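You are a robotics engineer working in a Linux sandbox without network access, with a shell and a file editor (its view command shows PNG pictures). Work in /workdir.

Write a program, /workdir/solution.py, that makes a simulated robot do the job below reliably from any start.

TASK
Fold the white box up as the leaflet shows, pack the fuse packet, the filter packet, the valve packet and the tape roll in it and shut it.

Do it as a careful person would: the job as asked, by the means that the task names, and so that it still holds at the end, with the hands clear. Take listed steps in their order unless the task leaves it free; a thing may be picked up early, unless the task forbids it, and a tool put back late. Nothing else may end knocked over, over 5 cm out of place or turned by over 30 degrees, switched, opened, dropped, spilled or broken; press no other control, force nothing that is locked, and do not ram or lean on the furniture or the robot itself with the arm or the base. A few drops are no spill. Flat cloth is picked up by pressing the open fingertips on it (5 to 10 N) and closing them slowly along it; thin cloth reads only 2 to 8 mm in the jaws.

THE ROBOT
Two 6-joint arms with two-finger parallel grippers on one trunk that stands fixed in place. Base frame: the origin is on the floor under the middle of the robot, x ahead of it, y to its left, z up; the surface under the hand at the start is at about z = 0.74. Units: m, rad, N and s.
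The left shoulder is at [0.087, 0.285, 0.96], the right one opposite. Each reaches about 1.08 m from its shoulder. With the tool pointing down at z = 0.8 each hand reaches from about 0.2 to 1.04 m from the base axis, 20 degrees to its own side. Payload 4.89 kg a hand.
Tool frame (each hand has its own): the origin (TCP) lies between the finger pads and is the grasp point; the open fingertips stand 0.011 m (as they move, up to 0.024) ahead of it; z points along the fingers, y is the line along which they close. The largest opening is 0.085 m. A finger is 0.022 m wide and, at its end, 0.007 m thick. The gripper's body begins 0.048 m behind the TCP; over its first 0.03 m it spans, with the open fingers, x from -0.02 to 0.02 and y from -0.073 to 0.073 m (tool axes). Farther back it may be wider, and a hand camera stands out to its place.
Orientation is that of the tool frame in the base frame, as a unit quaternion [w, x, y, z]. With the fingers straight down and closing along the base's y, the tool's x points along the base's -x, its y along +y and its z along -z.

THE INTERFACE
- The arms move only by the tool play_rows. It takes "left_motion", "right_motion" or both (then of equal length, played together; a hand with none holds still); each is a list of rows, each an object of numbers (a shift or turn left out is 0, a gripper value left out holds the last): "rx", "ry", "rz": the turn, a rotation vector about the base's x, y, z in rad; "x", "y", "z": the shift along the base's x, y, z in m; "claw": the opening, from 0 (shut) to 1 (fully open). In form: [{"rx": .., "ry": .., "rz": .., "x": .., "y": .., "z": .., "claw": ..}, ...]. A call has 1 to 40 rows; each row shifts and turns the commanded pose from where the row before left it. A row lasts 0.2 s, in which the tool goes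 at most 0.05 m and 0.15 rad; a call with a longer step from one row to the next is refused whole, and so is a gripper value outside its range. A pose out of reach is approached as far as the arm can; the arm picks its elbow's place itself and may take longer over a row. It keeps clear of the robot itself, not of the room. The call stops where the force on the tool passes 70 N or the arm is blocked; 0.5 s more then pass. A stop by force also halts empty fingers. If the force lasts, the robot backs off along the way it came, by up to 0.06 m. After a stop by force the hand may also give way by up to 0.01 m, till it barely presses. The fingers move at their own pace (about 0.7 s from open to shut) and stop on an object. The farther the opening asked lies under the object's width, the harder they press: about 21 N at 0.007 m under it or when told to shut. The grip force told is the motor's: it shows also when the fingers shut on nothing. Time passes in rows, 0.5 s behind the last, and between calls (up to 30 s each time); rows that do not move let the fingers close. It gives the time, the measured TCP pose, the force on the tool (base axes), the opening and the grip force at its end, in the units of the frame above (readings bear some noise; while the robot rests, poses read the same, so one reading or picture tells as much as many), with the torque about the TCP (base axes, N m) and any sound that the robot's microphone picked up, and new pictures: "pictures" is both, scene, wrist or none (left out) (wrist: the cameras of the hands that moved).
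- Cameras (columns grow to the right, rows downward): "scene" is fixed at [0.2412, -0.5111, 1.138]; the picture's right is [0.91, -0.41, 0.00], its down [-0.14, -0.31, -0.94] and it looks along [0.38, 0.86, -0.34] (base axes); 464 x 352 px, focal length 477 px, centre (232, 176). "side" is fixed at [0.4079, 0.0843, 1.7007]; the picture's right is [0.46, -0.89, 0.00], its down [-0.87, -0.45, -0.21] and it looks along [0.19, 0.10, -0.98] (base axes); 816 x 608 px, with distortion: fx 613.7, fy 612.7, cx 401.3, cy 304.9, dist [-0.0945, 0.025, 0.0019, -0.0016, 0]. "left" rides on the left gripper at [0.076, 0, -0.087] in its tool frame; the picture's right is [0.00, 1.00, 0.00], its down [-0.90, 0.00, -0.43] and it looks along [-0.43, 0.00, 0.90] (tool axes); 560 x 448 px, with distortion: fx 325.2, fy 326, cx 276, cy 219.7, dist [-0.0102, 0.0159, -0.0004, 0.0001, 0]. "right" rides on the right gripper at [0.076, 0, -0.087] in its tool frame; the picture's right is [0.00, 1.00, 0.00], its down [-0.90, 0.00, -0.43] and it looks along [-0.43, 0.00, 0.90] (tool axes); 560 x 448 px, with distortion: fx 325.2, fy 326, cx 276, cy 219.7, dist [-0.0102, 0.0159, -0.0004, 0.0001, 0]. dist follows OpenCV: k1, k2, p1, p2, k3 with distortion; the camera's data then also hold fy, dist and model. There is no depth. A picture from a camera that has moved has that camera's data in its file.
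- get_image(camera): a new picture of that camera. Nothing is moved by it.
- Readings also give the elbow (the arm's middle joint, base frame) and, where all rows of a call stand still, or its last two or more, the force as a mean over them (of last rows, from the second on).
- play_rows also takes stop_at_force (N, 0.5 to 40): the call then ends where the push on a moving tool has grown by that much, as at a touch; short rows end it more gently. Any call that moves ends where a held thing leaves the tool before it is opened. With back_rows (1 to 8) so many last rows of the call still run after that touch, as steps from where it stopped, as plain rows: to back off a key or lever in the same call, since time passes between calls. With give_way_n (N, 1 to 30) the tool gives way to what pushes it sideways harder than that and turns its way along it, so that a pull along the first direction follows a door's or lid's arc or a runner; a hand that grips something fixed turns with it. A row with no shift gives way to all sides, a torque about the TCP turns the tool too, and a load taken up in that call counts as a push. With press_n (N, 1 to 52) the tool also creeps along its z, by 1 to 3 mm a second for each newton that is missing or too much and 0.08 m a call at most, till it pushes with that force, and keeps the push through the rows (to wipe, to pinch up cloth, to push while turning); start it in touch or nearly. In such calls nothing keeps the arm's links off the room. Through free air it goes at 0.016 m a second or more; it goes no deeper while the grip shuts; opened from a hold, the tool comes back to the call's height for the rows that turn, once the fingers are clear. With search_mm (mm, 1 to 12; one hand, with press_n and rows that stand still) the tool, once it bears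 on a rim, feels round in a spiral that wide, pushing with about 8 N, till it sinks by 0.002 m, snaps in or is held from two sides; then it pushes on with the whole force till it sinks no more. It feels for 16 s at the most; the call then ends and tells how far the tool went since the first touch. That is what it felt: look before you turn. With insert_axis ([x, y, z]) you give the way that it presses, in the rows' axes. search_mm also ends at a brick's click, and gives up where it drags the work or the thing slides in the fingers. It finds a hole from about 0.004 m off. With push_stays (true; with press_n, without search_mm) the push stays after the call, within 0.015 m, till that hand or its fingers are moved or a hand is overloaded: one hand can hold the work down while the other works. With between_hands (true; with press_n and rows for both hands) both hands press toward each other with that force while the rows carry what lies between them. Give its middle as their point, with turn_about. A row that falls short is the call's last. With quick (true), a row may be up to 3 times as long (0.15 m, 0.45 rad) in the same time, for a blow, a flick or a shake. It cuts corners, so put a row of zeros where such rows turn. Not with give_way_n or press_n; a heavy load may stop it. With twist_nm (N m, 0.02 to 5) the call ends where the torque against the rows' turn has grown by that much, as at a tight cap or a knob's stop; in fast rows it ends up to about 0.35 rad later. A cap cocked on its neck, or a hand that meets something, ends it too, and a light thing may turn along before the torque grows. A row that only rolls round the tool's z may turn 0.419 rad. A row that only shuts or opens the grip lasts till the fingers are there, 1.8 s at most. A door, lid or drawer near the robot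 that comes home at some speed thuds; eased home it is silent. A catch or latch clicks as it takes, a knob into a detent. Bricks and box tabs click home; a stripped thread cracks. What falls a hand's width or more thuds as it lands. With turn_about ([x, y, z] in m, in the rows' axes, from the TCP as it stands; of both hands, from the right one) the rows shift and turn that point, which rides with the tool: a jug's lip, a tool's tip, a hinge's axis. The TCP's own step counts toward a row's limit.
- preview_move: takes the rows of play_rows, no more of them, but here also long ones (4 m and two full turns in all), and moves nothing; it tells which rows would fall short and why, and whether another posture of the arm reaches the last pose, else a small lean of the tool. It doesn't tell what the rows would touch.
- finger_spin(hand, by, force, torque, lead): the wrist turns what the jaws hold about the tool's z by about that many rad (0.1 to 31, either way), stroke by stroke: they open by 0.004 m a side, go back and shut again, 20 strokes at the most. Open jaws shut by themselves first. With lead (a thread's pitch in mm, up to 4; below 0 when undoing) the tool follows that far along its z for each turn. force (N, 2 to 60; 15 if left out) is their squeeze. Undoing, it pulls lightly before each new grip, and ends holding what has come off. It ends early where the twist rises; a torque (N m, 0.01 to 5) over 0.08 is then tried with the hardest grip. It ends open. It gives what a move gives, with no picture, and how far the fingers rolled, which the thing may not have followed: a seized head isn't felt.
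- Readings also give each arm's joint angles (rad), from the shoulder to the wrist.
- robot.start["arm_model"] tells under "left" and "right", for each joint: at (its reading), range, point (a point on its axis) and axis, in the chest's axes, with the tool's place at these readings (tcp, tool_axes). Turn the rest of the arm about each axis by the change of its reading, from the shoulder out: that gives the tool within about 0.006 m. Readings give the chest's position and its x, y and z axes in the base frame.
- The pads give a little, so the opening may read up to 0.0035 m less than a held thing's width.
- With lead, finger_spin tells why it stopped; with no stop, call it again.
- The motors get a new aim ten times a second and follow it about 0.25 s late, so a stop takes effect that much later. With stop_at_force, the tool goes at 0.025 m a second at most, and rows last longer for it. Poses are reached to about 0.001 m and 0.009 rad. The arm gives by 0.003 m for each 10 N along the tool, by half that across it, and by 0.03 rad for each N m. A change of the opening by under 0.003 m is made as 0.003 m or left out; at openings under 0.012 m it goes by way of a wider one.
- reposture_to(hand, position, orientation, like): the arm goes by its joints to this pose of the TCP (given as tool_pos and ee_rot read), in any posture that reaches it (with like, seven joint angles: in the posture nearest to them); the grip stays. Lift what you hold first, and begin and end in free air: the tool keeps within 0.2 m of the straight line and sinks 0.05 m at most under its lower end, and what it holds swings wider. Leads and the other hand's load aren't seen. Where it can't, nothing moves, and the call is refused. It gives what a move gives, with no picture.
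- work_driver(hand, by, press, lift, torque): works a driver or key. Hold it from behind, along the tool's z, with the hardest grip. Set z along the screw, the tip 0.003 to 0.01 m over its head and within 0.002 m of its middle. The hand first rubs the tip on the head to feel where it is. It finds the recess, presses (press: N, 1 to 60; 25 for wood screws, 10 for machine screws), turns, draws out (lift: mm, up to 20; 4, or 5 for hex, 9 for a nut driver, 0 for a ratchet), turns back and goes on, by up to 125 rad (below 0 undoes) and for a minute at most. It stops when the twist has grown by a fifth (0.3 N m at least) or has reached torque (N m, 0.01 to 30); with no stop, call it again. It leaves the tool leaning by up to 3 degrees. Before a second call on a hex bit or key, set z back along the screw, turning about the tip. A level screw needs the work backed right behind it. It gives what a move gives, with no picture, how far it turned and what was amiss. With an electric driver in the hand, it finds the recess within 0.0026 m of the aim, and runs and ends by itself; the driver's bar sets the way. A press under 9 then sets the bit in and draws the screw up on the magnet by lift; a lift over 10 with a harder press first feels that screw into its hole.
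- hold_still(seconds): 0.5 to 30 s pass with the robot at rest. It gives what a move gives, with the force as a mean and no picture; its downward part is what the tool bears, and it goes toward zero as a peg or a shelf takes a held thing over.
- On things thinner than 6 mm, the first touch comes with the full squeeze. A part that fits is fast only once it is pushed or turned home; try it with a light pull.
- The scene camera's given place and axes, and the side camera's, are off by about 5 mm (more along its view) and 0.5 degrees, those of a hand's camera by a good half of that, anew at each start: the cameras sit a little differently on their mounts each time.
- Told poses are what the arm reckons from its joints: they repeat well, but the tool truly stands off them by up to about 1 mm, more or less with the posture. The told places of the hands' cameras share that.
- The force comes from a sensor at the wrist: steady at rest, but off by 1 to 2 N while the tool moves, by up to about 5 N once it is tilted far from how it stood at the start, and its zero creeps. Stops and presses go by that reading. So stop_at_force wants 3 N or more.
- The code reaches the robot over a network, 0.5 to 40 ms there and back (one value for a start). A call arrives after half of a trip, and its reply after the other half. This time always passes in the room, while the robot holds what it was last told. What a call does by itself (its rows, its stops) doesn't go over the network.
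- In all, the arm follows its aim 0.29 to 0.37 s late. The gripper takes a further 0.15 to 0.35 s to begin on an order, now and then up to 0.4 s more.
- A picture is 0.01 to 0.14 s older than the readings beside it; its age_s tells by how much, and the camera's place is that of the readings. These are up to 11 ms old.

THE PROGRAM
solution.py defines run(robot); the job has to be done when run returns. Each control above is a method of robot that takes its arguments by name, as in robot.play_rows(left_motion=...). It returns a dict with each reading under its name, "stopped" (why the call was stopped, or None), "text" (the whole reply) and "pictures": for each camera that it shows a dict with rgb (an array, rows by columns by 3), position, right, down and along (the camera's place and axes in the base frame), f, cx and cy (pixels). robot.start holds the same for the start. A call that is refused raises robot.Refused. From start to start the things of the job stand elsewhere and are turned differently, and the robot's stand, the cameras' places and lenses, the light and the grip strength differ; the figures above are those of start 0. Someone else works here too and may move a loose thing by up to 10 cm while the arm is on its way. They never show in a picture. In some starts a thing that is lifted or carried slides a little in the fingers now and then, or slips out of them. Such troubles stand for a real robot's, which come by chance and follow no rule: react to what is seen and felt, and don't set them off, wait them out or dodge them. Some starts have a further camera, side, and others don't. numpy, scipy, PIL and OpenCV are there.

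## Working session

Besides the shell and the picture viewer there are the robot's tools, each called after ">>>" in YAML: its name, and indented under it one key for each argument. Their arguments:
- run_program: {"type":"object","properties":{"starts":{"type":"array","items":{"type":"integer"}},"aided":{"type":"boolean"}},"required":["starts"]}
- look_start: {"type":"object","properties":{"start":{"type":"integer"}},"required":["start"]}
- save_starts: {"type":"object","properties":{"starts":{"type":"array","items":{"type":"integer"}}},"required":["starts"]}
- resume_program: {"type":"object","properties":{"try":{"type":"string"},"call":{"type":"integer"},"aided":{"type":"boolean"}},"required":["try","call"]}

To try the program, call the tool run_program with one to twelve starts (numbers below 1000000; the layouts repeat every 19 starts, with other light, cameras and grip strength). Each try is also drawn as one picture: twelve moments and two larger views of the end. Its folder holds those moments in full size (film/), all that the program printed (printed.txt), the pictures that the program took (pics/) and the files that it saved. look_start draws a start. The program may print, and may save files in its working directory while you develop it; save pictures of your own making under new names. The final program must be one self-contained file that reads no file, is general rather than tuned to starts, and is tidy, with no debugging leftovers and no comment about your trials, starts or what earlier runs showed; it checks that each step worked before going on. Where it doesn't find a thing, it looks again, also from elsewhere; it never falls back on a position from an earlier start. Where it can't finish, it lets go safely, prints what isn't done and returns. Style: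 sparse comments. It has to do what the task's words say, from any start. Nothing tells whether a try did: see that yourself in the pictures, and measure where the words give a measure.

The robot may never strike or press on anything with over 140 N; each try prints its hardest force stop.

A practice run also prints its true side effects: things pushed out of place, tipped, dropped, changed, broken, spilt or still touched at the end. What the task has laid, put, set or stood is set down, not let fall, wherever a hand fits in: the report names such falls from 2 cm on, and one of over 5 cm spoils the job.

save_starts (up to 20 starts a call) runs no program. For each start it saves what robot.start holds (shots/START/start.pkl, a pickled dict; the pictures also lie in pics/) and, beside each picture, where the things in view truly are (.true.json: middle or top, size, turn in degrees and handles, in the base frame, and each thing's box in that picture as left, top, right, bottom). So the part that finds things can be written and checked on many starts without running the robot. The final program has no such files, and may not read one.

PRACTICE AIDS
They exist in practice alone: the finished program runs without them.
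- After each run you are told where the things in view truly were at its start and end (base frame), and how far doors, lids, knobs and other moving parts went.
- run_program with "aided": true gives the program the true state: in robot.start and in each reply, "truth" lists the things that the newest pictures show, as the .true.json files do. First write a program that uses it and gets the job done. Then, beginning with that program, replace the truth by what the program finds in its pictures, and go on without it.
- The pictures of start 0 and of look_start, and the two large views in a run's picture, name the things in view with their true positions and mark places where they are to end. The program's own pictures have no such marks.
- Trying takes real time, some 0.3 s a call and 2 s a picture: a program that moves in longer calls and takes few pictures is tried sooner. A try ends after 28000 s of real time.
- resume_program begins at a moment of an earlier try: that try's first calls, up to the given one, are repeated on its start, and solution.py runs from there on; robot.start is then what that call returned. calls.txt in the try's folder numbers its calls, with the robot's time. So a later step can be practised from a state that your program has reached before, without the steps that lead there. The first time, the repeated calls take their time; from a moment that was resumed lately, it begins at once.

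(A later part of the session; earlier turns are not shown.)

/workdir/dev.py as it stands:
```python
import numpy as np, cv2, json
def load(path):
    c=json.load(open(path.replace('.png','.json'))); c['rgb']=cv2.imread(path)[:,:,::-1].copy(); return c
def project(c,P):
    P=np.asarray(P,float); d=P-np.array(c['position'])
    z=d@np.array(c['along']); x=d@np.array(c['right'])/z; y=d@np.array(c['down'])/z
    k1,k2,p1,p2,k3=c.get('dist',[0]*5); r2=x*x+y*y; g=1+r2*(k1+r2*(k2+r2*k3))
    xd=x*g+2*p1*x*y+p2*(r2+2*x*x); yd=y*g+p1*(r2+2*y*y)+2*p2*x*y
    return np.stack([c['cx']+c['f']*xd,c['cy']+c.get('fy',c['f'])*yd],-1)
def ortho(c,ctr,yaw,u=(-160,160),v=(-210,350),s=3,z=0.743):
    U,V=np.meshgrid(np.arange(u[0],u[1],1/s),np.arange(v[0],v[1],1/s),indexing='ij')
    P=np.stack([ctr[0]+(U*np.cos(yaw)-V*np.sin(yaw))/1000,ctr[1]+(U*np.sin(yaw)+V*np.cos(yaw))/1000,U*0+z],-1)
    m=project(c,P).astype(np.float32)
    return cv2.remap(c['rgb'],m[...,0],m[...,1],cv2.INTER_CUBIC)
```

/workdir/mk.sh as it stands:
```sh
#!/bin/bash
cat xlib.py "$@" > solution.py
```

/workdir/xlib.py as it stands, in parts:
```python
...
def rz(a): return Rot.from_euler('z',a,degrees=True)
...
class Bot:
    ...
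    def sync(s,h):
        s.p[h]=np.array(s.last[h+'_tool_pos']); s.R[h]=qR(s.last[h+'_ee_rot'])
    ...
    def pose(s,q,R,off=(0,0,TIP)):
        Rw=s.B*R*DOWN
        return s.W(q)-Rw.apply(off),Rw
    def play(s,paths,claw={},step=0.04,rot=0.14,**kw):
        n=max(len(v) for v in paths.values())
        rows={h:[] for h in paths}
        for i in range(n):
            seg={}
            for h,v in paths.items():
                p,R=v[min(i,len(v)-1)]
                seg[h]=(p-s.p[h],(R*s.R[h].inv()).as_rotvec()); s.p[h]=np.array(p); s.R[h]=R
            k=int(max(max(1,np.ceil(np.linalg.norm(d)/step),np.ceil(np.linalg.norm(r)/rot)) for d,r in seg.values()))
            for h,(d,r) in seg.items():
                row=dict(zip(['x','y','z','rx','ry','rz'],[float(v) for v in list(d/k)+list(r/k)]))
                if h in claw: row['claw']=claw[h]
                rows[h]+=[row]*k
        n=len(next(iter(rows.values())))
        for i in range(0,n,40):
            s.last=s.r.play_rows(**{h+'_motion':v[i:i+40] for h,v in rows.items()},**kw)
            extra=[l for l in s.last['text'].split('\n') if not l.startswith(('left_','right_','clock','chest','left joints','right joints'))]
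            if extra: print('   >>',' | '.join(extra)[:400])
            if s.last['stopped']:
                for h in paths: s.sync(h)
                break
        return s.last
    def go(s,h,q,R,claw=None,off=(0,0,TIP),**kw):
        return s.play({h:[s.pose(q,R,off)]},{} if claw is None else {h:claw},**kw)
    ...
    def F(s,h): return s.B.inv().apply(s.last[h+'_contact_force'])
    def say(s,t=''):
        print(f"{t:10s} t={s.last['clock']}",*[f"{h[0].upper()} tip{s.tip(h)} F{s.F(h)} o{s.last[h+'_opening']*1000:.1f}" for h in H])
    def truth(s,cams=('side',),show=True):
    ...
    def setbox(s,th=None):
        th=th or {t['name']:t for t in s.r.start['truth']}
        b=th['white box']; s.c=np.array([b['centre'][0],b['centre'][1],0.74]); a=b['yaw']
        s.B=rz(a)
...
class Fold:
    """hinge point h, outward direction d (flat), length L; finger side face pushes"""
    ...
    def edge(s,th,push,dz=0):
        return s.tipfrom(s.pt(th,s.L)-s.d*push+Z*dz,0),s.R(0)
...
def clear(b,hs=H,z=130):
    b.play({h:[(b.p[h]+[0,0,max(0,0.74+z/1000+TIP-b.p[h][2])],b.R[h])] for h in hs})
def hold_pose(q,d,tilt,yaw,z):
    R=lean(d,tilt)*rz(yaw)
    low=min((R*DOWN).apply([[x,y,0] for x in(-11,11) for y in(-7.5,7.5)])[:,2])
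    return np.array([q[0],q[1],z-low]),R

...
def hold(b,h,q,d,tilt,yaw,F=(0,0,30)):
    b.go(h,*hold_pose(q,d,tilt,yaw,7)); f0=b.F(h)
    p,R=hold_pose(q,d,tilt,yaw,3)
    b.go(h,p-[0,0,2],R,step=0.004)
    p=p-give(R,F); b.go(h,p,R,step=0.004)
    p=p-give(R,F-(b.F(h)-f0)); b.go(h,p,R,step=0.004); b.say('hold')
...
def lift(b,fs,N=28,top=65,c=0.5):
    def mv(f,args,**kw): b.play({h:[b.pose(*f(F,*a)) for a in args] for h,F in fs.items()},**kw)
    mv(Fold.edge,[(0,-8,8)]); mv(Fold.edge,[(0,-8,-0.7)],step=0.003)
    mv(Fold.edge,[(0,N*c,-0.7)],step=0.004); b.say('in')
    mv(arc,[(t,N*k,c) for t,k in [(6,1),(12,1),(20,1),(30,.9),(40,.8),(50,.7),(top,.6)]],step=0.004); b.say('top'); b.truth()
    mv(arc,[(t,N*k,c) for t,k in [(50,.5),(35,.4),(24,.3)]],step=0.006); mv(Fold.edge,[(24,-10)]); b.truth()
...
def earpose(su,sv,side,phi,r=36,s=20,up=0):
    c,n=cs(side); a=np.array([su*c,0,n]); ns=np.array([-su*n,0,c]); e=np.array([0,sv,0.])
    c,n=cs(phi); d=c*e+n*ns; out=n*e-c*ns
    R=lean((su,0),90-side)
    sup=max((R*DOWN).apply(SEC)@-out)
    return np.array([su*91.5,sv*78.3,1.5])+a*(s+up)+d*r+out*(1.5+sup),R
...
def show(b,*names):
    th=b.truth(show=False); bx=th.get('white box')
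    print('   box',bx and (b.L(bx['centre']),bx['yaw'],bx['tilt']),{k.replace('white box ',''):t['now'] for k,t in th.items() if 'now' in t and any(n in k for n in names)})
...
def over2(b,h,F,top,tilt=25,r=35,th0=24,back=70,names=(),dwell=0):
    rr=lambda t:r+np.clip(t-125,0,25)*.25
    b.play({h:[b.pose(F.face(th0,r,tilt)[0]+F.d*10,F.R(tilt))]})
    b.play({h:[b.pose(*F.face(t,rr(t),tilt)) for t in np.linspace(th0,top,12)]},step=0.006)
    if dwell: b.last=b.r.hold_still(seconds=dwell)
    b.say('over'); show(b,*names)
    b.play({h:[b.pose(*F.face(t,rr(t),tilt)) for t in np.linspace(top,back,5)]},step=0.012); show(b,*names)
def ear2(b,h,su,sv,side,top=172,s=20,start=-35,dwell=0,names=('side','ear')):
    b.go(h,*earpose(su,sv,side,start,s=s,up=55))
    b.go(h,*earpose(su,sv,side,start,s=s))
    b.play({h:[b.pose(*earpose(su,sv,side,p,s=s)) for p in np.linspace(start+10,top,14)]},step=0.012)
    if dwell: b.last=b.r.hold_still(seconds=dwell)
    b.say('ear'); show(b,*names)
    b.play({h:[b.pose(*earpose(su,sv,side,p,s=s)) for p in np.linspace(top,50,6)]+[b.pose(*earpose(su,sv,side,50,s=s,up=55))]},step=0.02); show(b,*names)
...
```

View /workdir/v/m.jpg

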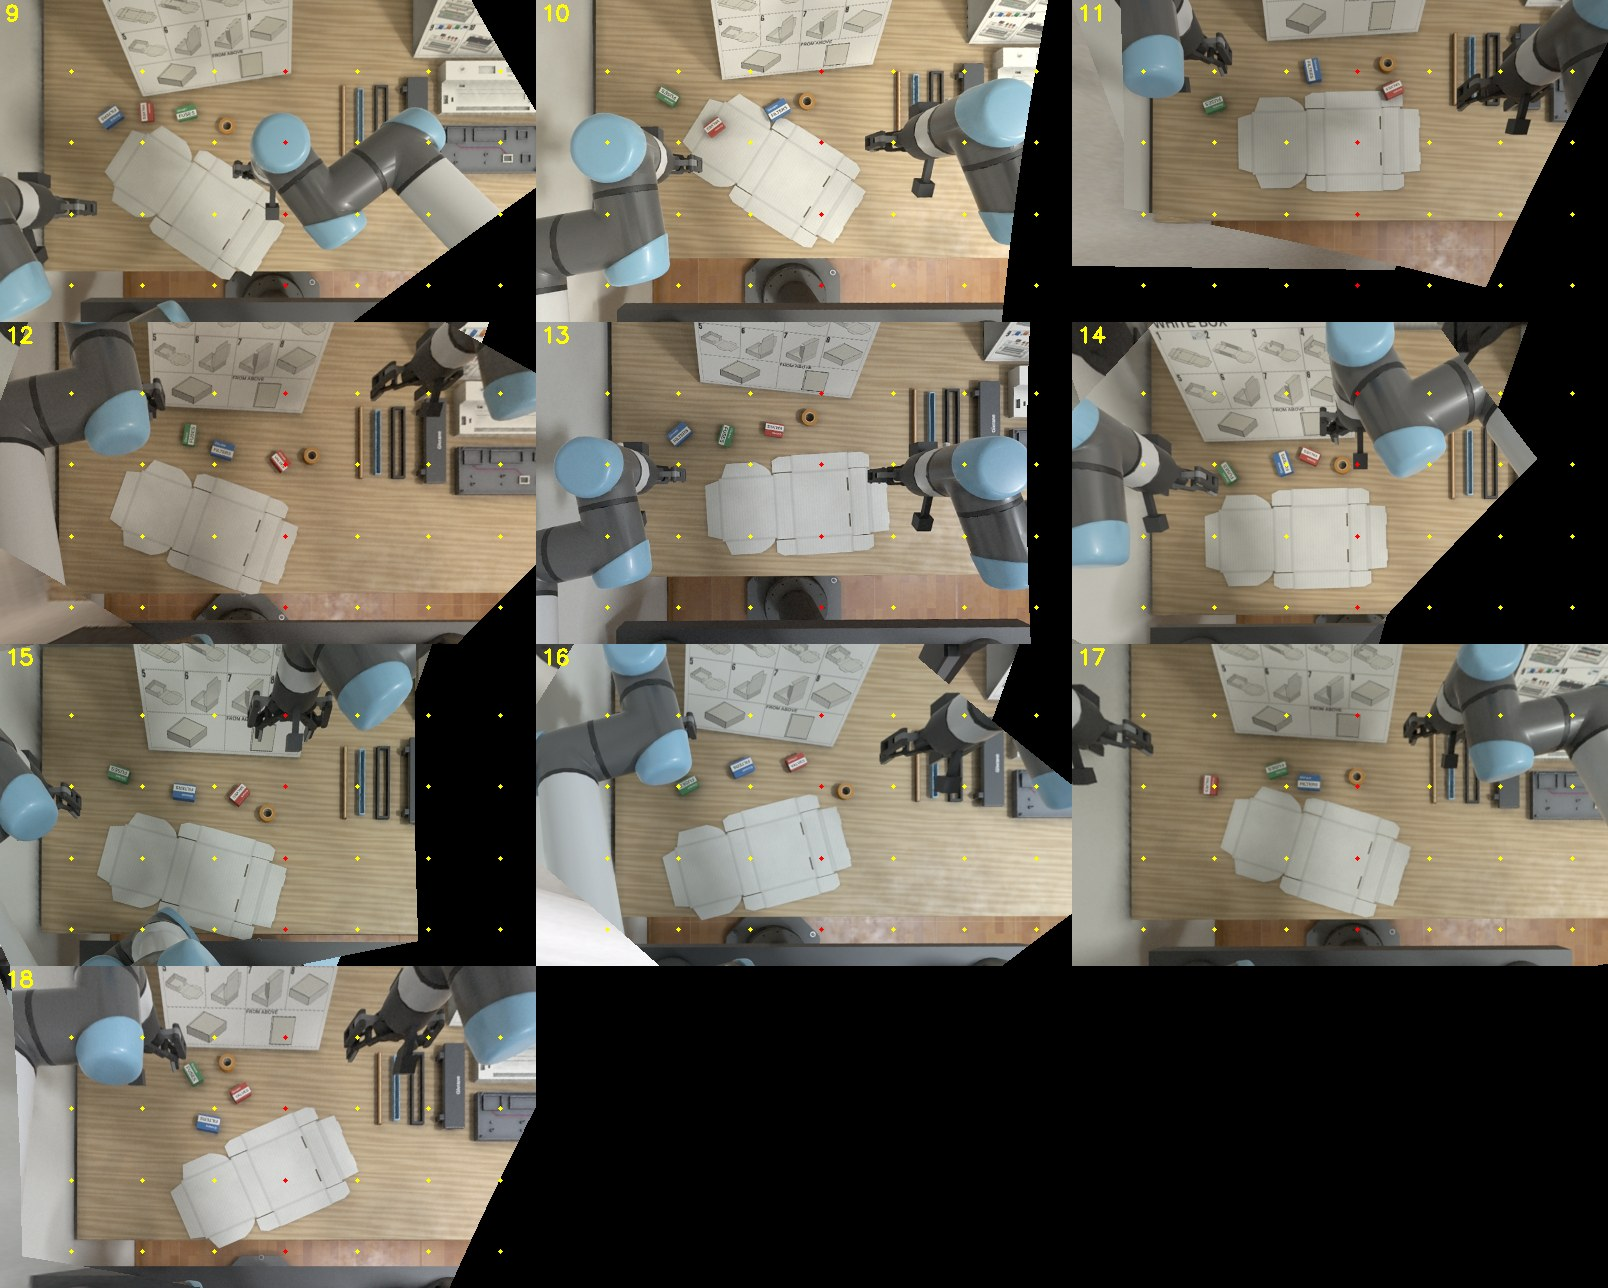

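```bash
cd /workdir
python3 - <<'EOF'
s=open('/workdir/xlib.py').read()
s=s.replace("if s.last['stopped']:\n                for h in paths: s.sync(h)","if s.last['stopped'] or 'out of reach' in s.last['text']:\n                for h in paths: s.sync(h)")
s+='''
def symfold(b,fs,top,dwell=6,names=(),N=28,c=0.5):
    def mv(f,args,**kw): b.play({h:[b.pose(*f(F,*a)) for a in args] for h,F in fs.items()},**kw)
    mv(Fold.edge,[(0,-8,8)]); mv(Fold.edge,[(0,-8,-0.7)],step=0.003)
    mv(Fold.edge,[(0,N*c,-0.7)],step=0.004); b.say('in')
    mv(arc,[(t,N*k,c) for t,k in [(6,1),(12,1),(20,1),(30,.9),(40,.8),(50,.7),(60,.6)]],step=0.004); b.say('60'); show(b,*names)
    mv(Fold.edge,[(70,3,-7),(80,2.5,-10),(90,2.5,-13)],step=0.004); b.say('90'); show(b,*names)
    L=next(iter(fs.values())).L
    def pz(t): return (t,L-13+np.clip(t-120,0,30)*.1,np.clip((t-90)/3,0,20))
    mv(Fold.face,[pz(t) for t in np.linspace(100,top,10)],step=0.003); b.say('top'); show(b,*names)
    b.last=b.r.hold_still(seconds=dwell); b.say('dwell'); show(b,*names)
    mv(Fold.face,[pz(t) for t in np.linspace(top,90,5)],step=0.01)
    mv(Fold.edge,[(90,-12,-10)]); show(b,*names)
'''
open('/workdir/xlib.py','w').write(s)
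EOF
cat > e5.py <<'EOF'
def run(robot):
    b=Bot(robot); b.setbox(b.truth(show=False)); b.B=rz(5.3)
    b.go('left',(60,200,200),rz(0))
    b.go('right',(0,-78,14),rz(0),claw=0); b.say()
    b.c=np.array([0.47,-0.08,0.74]); b.B=rz(0)
    b.go('right',(0,-78,14),rz(0),step=0.015); b.go('right',(0,-78,14),rz(0),claw=0.4); b.truth()
    b.go('right',(0,-77.7,90),rz(0)); b.go('right',(0,-77.7,90),rz(0),claw=0)
    b.setbox(b.truth(show=False))
    b.play({'right':[b.pose(*hold_pose((0,-20),(0,-1),25,0,90))],'left':[b.pose(*earpose(1,1,90,45,up=70))]})
    hold(b,'right',(0,-20),(0,-1),25,0,F=(0,0,15))
    ear2(b,'left',1,1,90,top=160,s=12,start=45,dwell=5,names=('back ear',))
    clear(b,['left'],z=90)
    ear2(b,'left',-1,1,90,top=160,s=12,start=45,dwell=5,names=('back ear',))
    clear(b,z=110)
    S={'left':Fold((87,217),(1,0),40,0),'right':Fold((-87,217),(-1,0),40,0)}
    b.play({h:[b.pose(*F.edge(0,-8,110))] for h,F in S.items()})
    symfold(b,S,178,names=('wing',))
    clear(b,z=90)
    I=Fold((0,282.6),(0,1),39.4,-90)
    b.play({'right':[b.pose(*hold_pose((0,175),(0,-1),25,0,90))],'left':[b.pose(*I.edge(0,-8,90))]})
    hold(b,'right',(0,175),(0,-1),25,0,F=(0,-5,48))
    lift(b,{'left':I},N=20,top=70,c=0.6)
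    over2(b,'left',I,178,r=26,names=('flap','lid'),dwell=5)
    clear(b,z=90); b.truth(); robot.get_image(camera='left')
EOF
./mk.sh e5.py
```

```text
(no output)
```

>>> resume_program:
  try: "025_start0"
  call: 216
  aided: true

```text
start 0: the program ran to its end; ended at 448 s after 68 calls; force stops 0; side effects: none; picture: runs/027_start0/film.png
truly, at the start (base frame, m): white box middle [0.522, 0.152, 0.741], turned 6.0 degrees; fuse packet middle [0.692, 0.445, 0.748], turned 167.0 degrees; white box inside top [0.522, 0.154, 0.743], turned 6.0 degrees; filter packet middle [0.735, 0.221, 0.749], turned -12.0 degrees; valve packet middle [0.734, 0.082, 0.749], turned -7.0 degrees; tape roll middle [0.668, -0.051, 0.748], turned -104.0 degrees; white box inner wall middle [0.538, -0.007, 0.741], turned to 0.0 degrees (shut 90.0, open 0.0); white box wall top middle [0.535, 0.02, 0.741], turned to -0.0 degrees (shut 90.0, open 0.0); white box lid middle [0.502, 0.357, 0.741], turned to 0.0 degrees (shut 90.0, open 0.0); white box front wall middle [0.532, 0.047, 0.741], turned to -0.0 degrees (shut 90.0, open 0.0); white box lid flap middle [0.493, 0.453, 0.741], turned to 0.0 degrees (shut 90.0, open 0.0); white box right lid wing middle [0.607, 0.371, 0.741], turned to 0.0 degrees (shut 90.0, open 0.0); white box back wall middle [0.512, 0.257, 0.741], turned to -0.0 degrees (shut 90.0, open 0.0); white box left lid wing middle [0.397, 0.35, 0.741], turned to 0.0 degrees (shut 90.0, open 0.0); white box right front ear middle [0.647, 0.056, 0.741], turned to -0.0 degrees (shut 90.0, open 0.0); white box left front ear middle [0.417, 0.034, 0.741], turned to -0.0 degrees (shut 90.0, open 0.0)
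truly, at the end (base frame, m): white box middle [0.468, -0.081, 0.742], turned 0.0 degrees; fuse packet middle [0.692, 0.445, 0.748], turned 167.0 degrees; white box inside top [0.468, -0.08, 0.743], turned 0.0 degrees; filter packet middle [0.735, 0.221, 0.749], turned -12.0 degrees; valve packet middle [0.734, 0.082, 0.749], turned -7.0 degrees; tape roll middle [0.668, -0.051, 0.748], turned -104.0 degrees; white box lid flap middle [0.469, 0.201, 0.761], turned to 91.6 degrees (shut 90.0, open 0.0); white box lid middle [0.469, 0.125, 0.741], turned to 0.1 degrees (shut 90.0, open 0.0); white box back wall middle [0.469, 0.024, 0.742], turned to -0.1 degrees (shut 90.0, open 0.0); white box left lid wing middle [0.383, 0.128, 0.76], turned to 94.6 degrees (shut 90.0, open 0.0); white box right lid wing middle [0.554, 0.128, 0.76], turned to 94.7 degrees (shut 90.0, open 0.0); white box left back ear middle [0.404, -0.005, 0.765], turned to 94.1 degrees (shut 90.0, open 0.0); white box right back ear middle [0.533, -0.004, 0.765], turned to 92.6 degrees (shut 90.0, open 0.0); white box left side middle [0.377, -0.081, 0.766], turned to 91.2 degrees (shut 90.0, open 0.0); white box right side middle [0.559, -0.082, 0.766], turned to 91.2 degrees (shut 90.0, open 0.0); white box wall top middle [0.468, -0.16, 0.789], turned to 93.1 degrees (shut 90.0, open 0.0)
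truly, parts that move: white box inner wall turns from 90 (shut) to 0 (open) degrees: 0 at the start, 0 to 102.9 on the way, 86.1 at the end; white box wall top turns from 90 (shut) to 0 (open) degrees: -0 at the start, -0 to 95.1 on the way, 93.1 at the end; white box lid turns from 90 (shut) to 0 (open) degrees: 0 at the start, 0 to 0.2 on the way, 0.1 at the end; white box front wall turns from 90 (shut) to 0 (open) degrees: -0 at the start, -0 to 89.9 on the way, 89.5 at the end; white box lid flap turns from 90 (shut) to 0 (open) degrees: 0 at the start, 0 to 156.2 on the way, 91.6 at the end; white box right lid wing turns from 90 (shut) to 0 (open) degrees: 0 at the start, 0 to 160.2 on the way, 94.7 at the end; white box back wall turns from 90 (shut) to 0 (open) degrees: -0 at the start, -1.3 to -0 on the way, -0.1 at the end; white box left lid wing turns from 90 (shut) to 0 (open) degrees: 0 at the start, -0.1 to 160.1 on the way, 94.6 at the end
 0) {'left back ear': 160.4, 'right back ear': 92.7}
   box (array([ 0., -1.,  2.]), 0.0, 0) {'left back ear': 94.2, 'right back ear': 92.7}
in         t=395.1 L tip[137.5 218.6   3. ] F[37.  -0.5  1.7] o0.0 R tip[-138.3  217.6    0.2] F[-35.6  -0.4   9.4] o0.0
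60         t=398.3 L tip[119.5 218.6  34.8] F[10.7  3.   8.9] o0.0 R tip[-118.9  217.4   34.6] F[-11.4  -2.6   9.2] o0.0
   box (array([ 0., -1.,  2.]), 0.0, 0) {'left lid wing': 59.3, 'right lid wing': 59.3}
90         t=400.1 L tip[ 99.7 218.1  28.2] F[4.1 0.8 0.6] o0.0 R tip[-99.1 217.7  29.1] F[-5.  -0.1  2.2] o0.0
   box (array([ 0., -1.,  1.]), 0.0, 0) {'right lid wing': 89.9, 'left lid wing': 90.4}
top        t=404.2 L tip[ 71.  218.2   8.7] F[4.3 0.4 4.9] o0.0 R tip[-69.2 218.    9.6] F[-5.  -0.6  3.6] o0.0
   box (array([-1., -1.,  1.]), 0.0, 0) {'left lid wing': 160.0, 'right lid wing': 160.2}
dwell      t=410.8 L tip[ 70.9 218.2   8.7] F[4.1 0.1 5. ] o0.0 R tip[-69.2 218.    9.6] F[-5.4 -0.6  3.8] o0.0
   box (array([-1., -1.,  1.]), 0.0, 0) {'right lid wing': 160.2, 'left lid wing': 160.1}
   box (array([-1., -1.,  1.]), 0.0, 0) {'left lid wing': 94.7, 'right lid wing': 94.7}
hold       t=422.2 L tip[  1.1 341.7  89.8] F[ 0.6 -0.1 -0.3] o0.0 R tip[ -0.6 175.9   2.8] F[-0.6 -6.4 41.7] o0.0
in         t=426.5 L tip[  1.3 331.7  -0.1] F[ 0.  29.5  3.1] o0.0 R tip[ -0.6 174.3   2.6] F[  0.  -11.1  42.5] o0.0
top        t=429.9 L tip[  1.2 307.6  35.5] F[0.4 5.3 2.2] o0.0 R tip[ -0.6 174.    2.6] F[ -0.2 -10.6  42.1] o0.0
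   box (array([-1., -3.,  2.]), 0.0, 0) {'lid flap': 68.4, 'left lid wing': 94.6, 'right lid wing': 94.7, 'right back ear': 92.6, 'left back ear': 94.1, 'left side': 91.2, 'right side': 91.2, 'inner wall': 86.0}
   box (array([-1., -3.,  2.]), 0.0, 0) {'lid flap': 28.2, 'left lid wing': 94.6, 'right lid wing': 94.7, 'right back ear': 92.6, 'left back ear': 94.1, 'left side': 91.2, 'right side': 91.2, 'inner wall': 86.0}
over       t=444.6 L tip[  1.6 263.4  10.3] F[-0.4  7.5  4.9] o0.0 R tip[ -0.6 174.4   2.7] F[  0.1 -10.1  42. ] o0.0
   box (array([-1., -2.,  2.]), 0.0, 0) {'lid flap': 156.2, 'lid': 0.2, 'left lid wing': 94.6, 'right lid wing': 94.7}
   box (array([-1., -2.,  2.]), 0.0, 0) {'lid flap': 91.6, 'lid': 0.2, 'left lid wing': 94.6, 'right lid wing': 94.7}
   box (array([-2., -2.,  2.]), 0.0, 0) {'lid flap': 91.6, 'left lid wing': 94.6, 'right lid wing': 94.7, 'left back ear': 94.1, 'right back ear': 92.6, 'left side': 91.2, 'right side': 91.2, 'wall top': 93.1}
```

```bash
cd /workdir; cat runs/027_start0/printed.txt | cut -c1-200 | head -22; tail -3 runs/027_start0/calls.txt
```

```text
           t=343.3 L tip[ 59.5 200.6 199.7] F[ 0.4 -0.3  0.2] o0.0 R tip[  0.1 -78.1  14.6] F[-0.3 -0.1  0.4] o9.2
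   box (array([0., 1., 2.]), 0.0, 0) {'inner wall': 102.9, 'wall top': 76.0, 'front wall': 89.6, 'right front ear': 89.6, 'right side': 91.2, 'left side': 91.2, 'left back ear': 76.9, 'right back ear'
hold       t=358.3 L tip[ 77.1 116.8  91.2] F[0.4 0.  0.1] o0.0 R tip[  1.  -20.   13.2] F[ 1.4 -0.2 33.2] o0.0
ear        t=369.9 L tip[65.  50.2 13. ] F[-0.2  0.7  0.1] o0.0 R tip[  0.8 -19.8  13.1] F[ 1.1  0.9 32.7] o0.0
   box (array([ 0., -1.,  2.]), 0.0, 0) {'right back ear': 157.8, 'left back ear': 76.9}
   box (array([ 0., -1.,  2.]), 0.0, 0) {'right back ear': 92.7, 'left back ear': 76.9}
ear        t=384.7 L tip[-65.2  50.6  13.1] F[ 0.5  0.5 -0.5] o0.0 R tip[  0.7 -19.7  13. ] F[ 0.9  1.4 32.7] o0.0
   box (array([ 0., -1.,  2.]), 0.0, 0) {'left back ear': 160.4, 'right back ear': 92.7}
   box (array([ 0., -1.,  2.]), 0.0, 0) {'left back ear': 94.2, 'right back ear': 92.7}
in         t=395.1 L tip[137.5 218.6   3. ] F[37.  -0.5  1.7] o0.0 R tip[-138.3  217.6    0.2] F[-35.6  -0.4   9.4] o0.0
60         t=398.3 L tip[119.5 218.6  34.8] F[10.7  3.   8.9] o0.0 R tip[-118.9  217.4   34.6] F[-11.4  -2.6   9.2] o0.0
   box (array([ 0., -1.,  2.]), 0.0, 0) {'left lid wing': 59.3, 'right lid wing': 59.3}
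90         t=400.1 L tip[ 99.7 218.1  28.2] F[4.1 0.8 0.6] o0.0 R tip[-99.1 217.7  29.1] F[-5.  -0.1  2.2] o0.0
   box (array([ 0., -1.,  1.]), 0.0, 0) {'right lid wing': 89.9, 'left lid wing': 90.4}
top        t=404.2 L tip[ 71.  218.2   8.7] F[4.3 0.4 4.9] o0.0 R tip[-69.2 218.    9.6] F[-5.  -0.6  3.6] o0.0
   box (array([-1., -1.,  1.]), 0.0, 0) {'left lid wing': 160.0, 'right lid wing': 160.2}
dwell      t=410.8 L tip[ 70.9 218.2   8.7] F[4.1 0.1 5. ] o0.0 R tip[-69.2 218.    9.6] F[-5.4 -0.6  3.8] o0.0
   box (array([-1., -1.,  1.]), 0.0, 0) {'right lid wing': 160.2, 'left lid wing': 160.1}
   box (array([-1., -1.,  1.]), 0.0, 0) {'left lid wing': 94.7, 'right lid wing': 94.7}
hold       t=422.2 L tip[  1.1 341.7  89.8] F[ 0.6 -0.1 -0.3] o0.0 R tip[ -0.6 175.9   2.8] F[-0.6 -6.4 41.7] o0.0
in         t=426.5 L tip[  1.3 331.7  -0.1] F[ 0.  29.5  3.1] o0.0 R tip[ -0.6 174.3   2.6] F[  0.  -11.1  42.5] o0.0
top        t=429.9 L tip[  1.2 307.6  35.5] F[0.4 5.3 2.2] o0.0 R tip[ -0.6 174.    2.6] F[ -0.2 -10.6  42.1] o0.0
282 448.2 s play_rows
283 448.2 s get_image
284 448.2 s get_image
```

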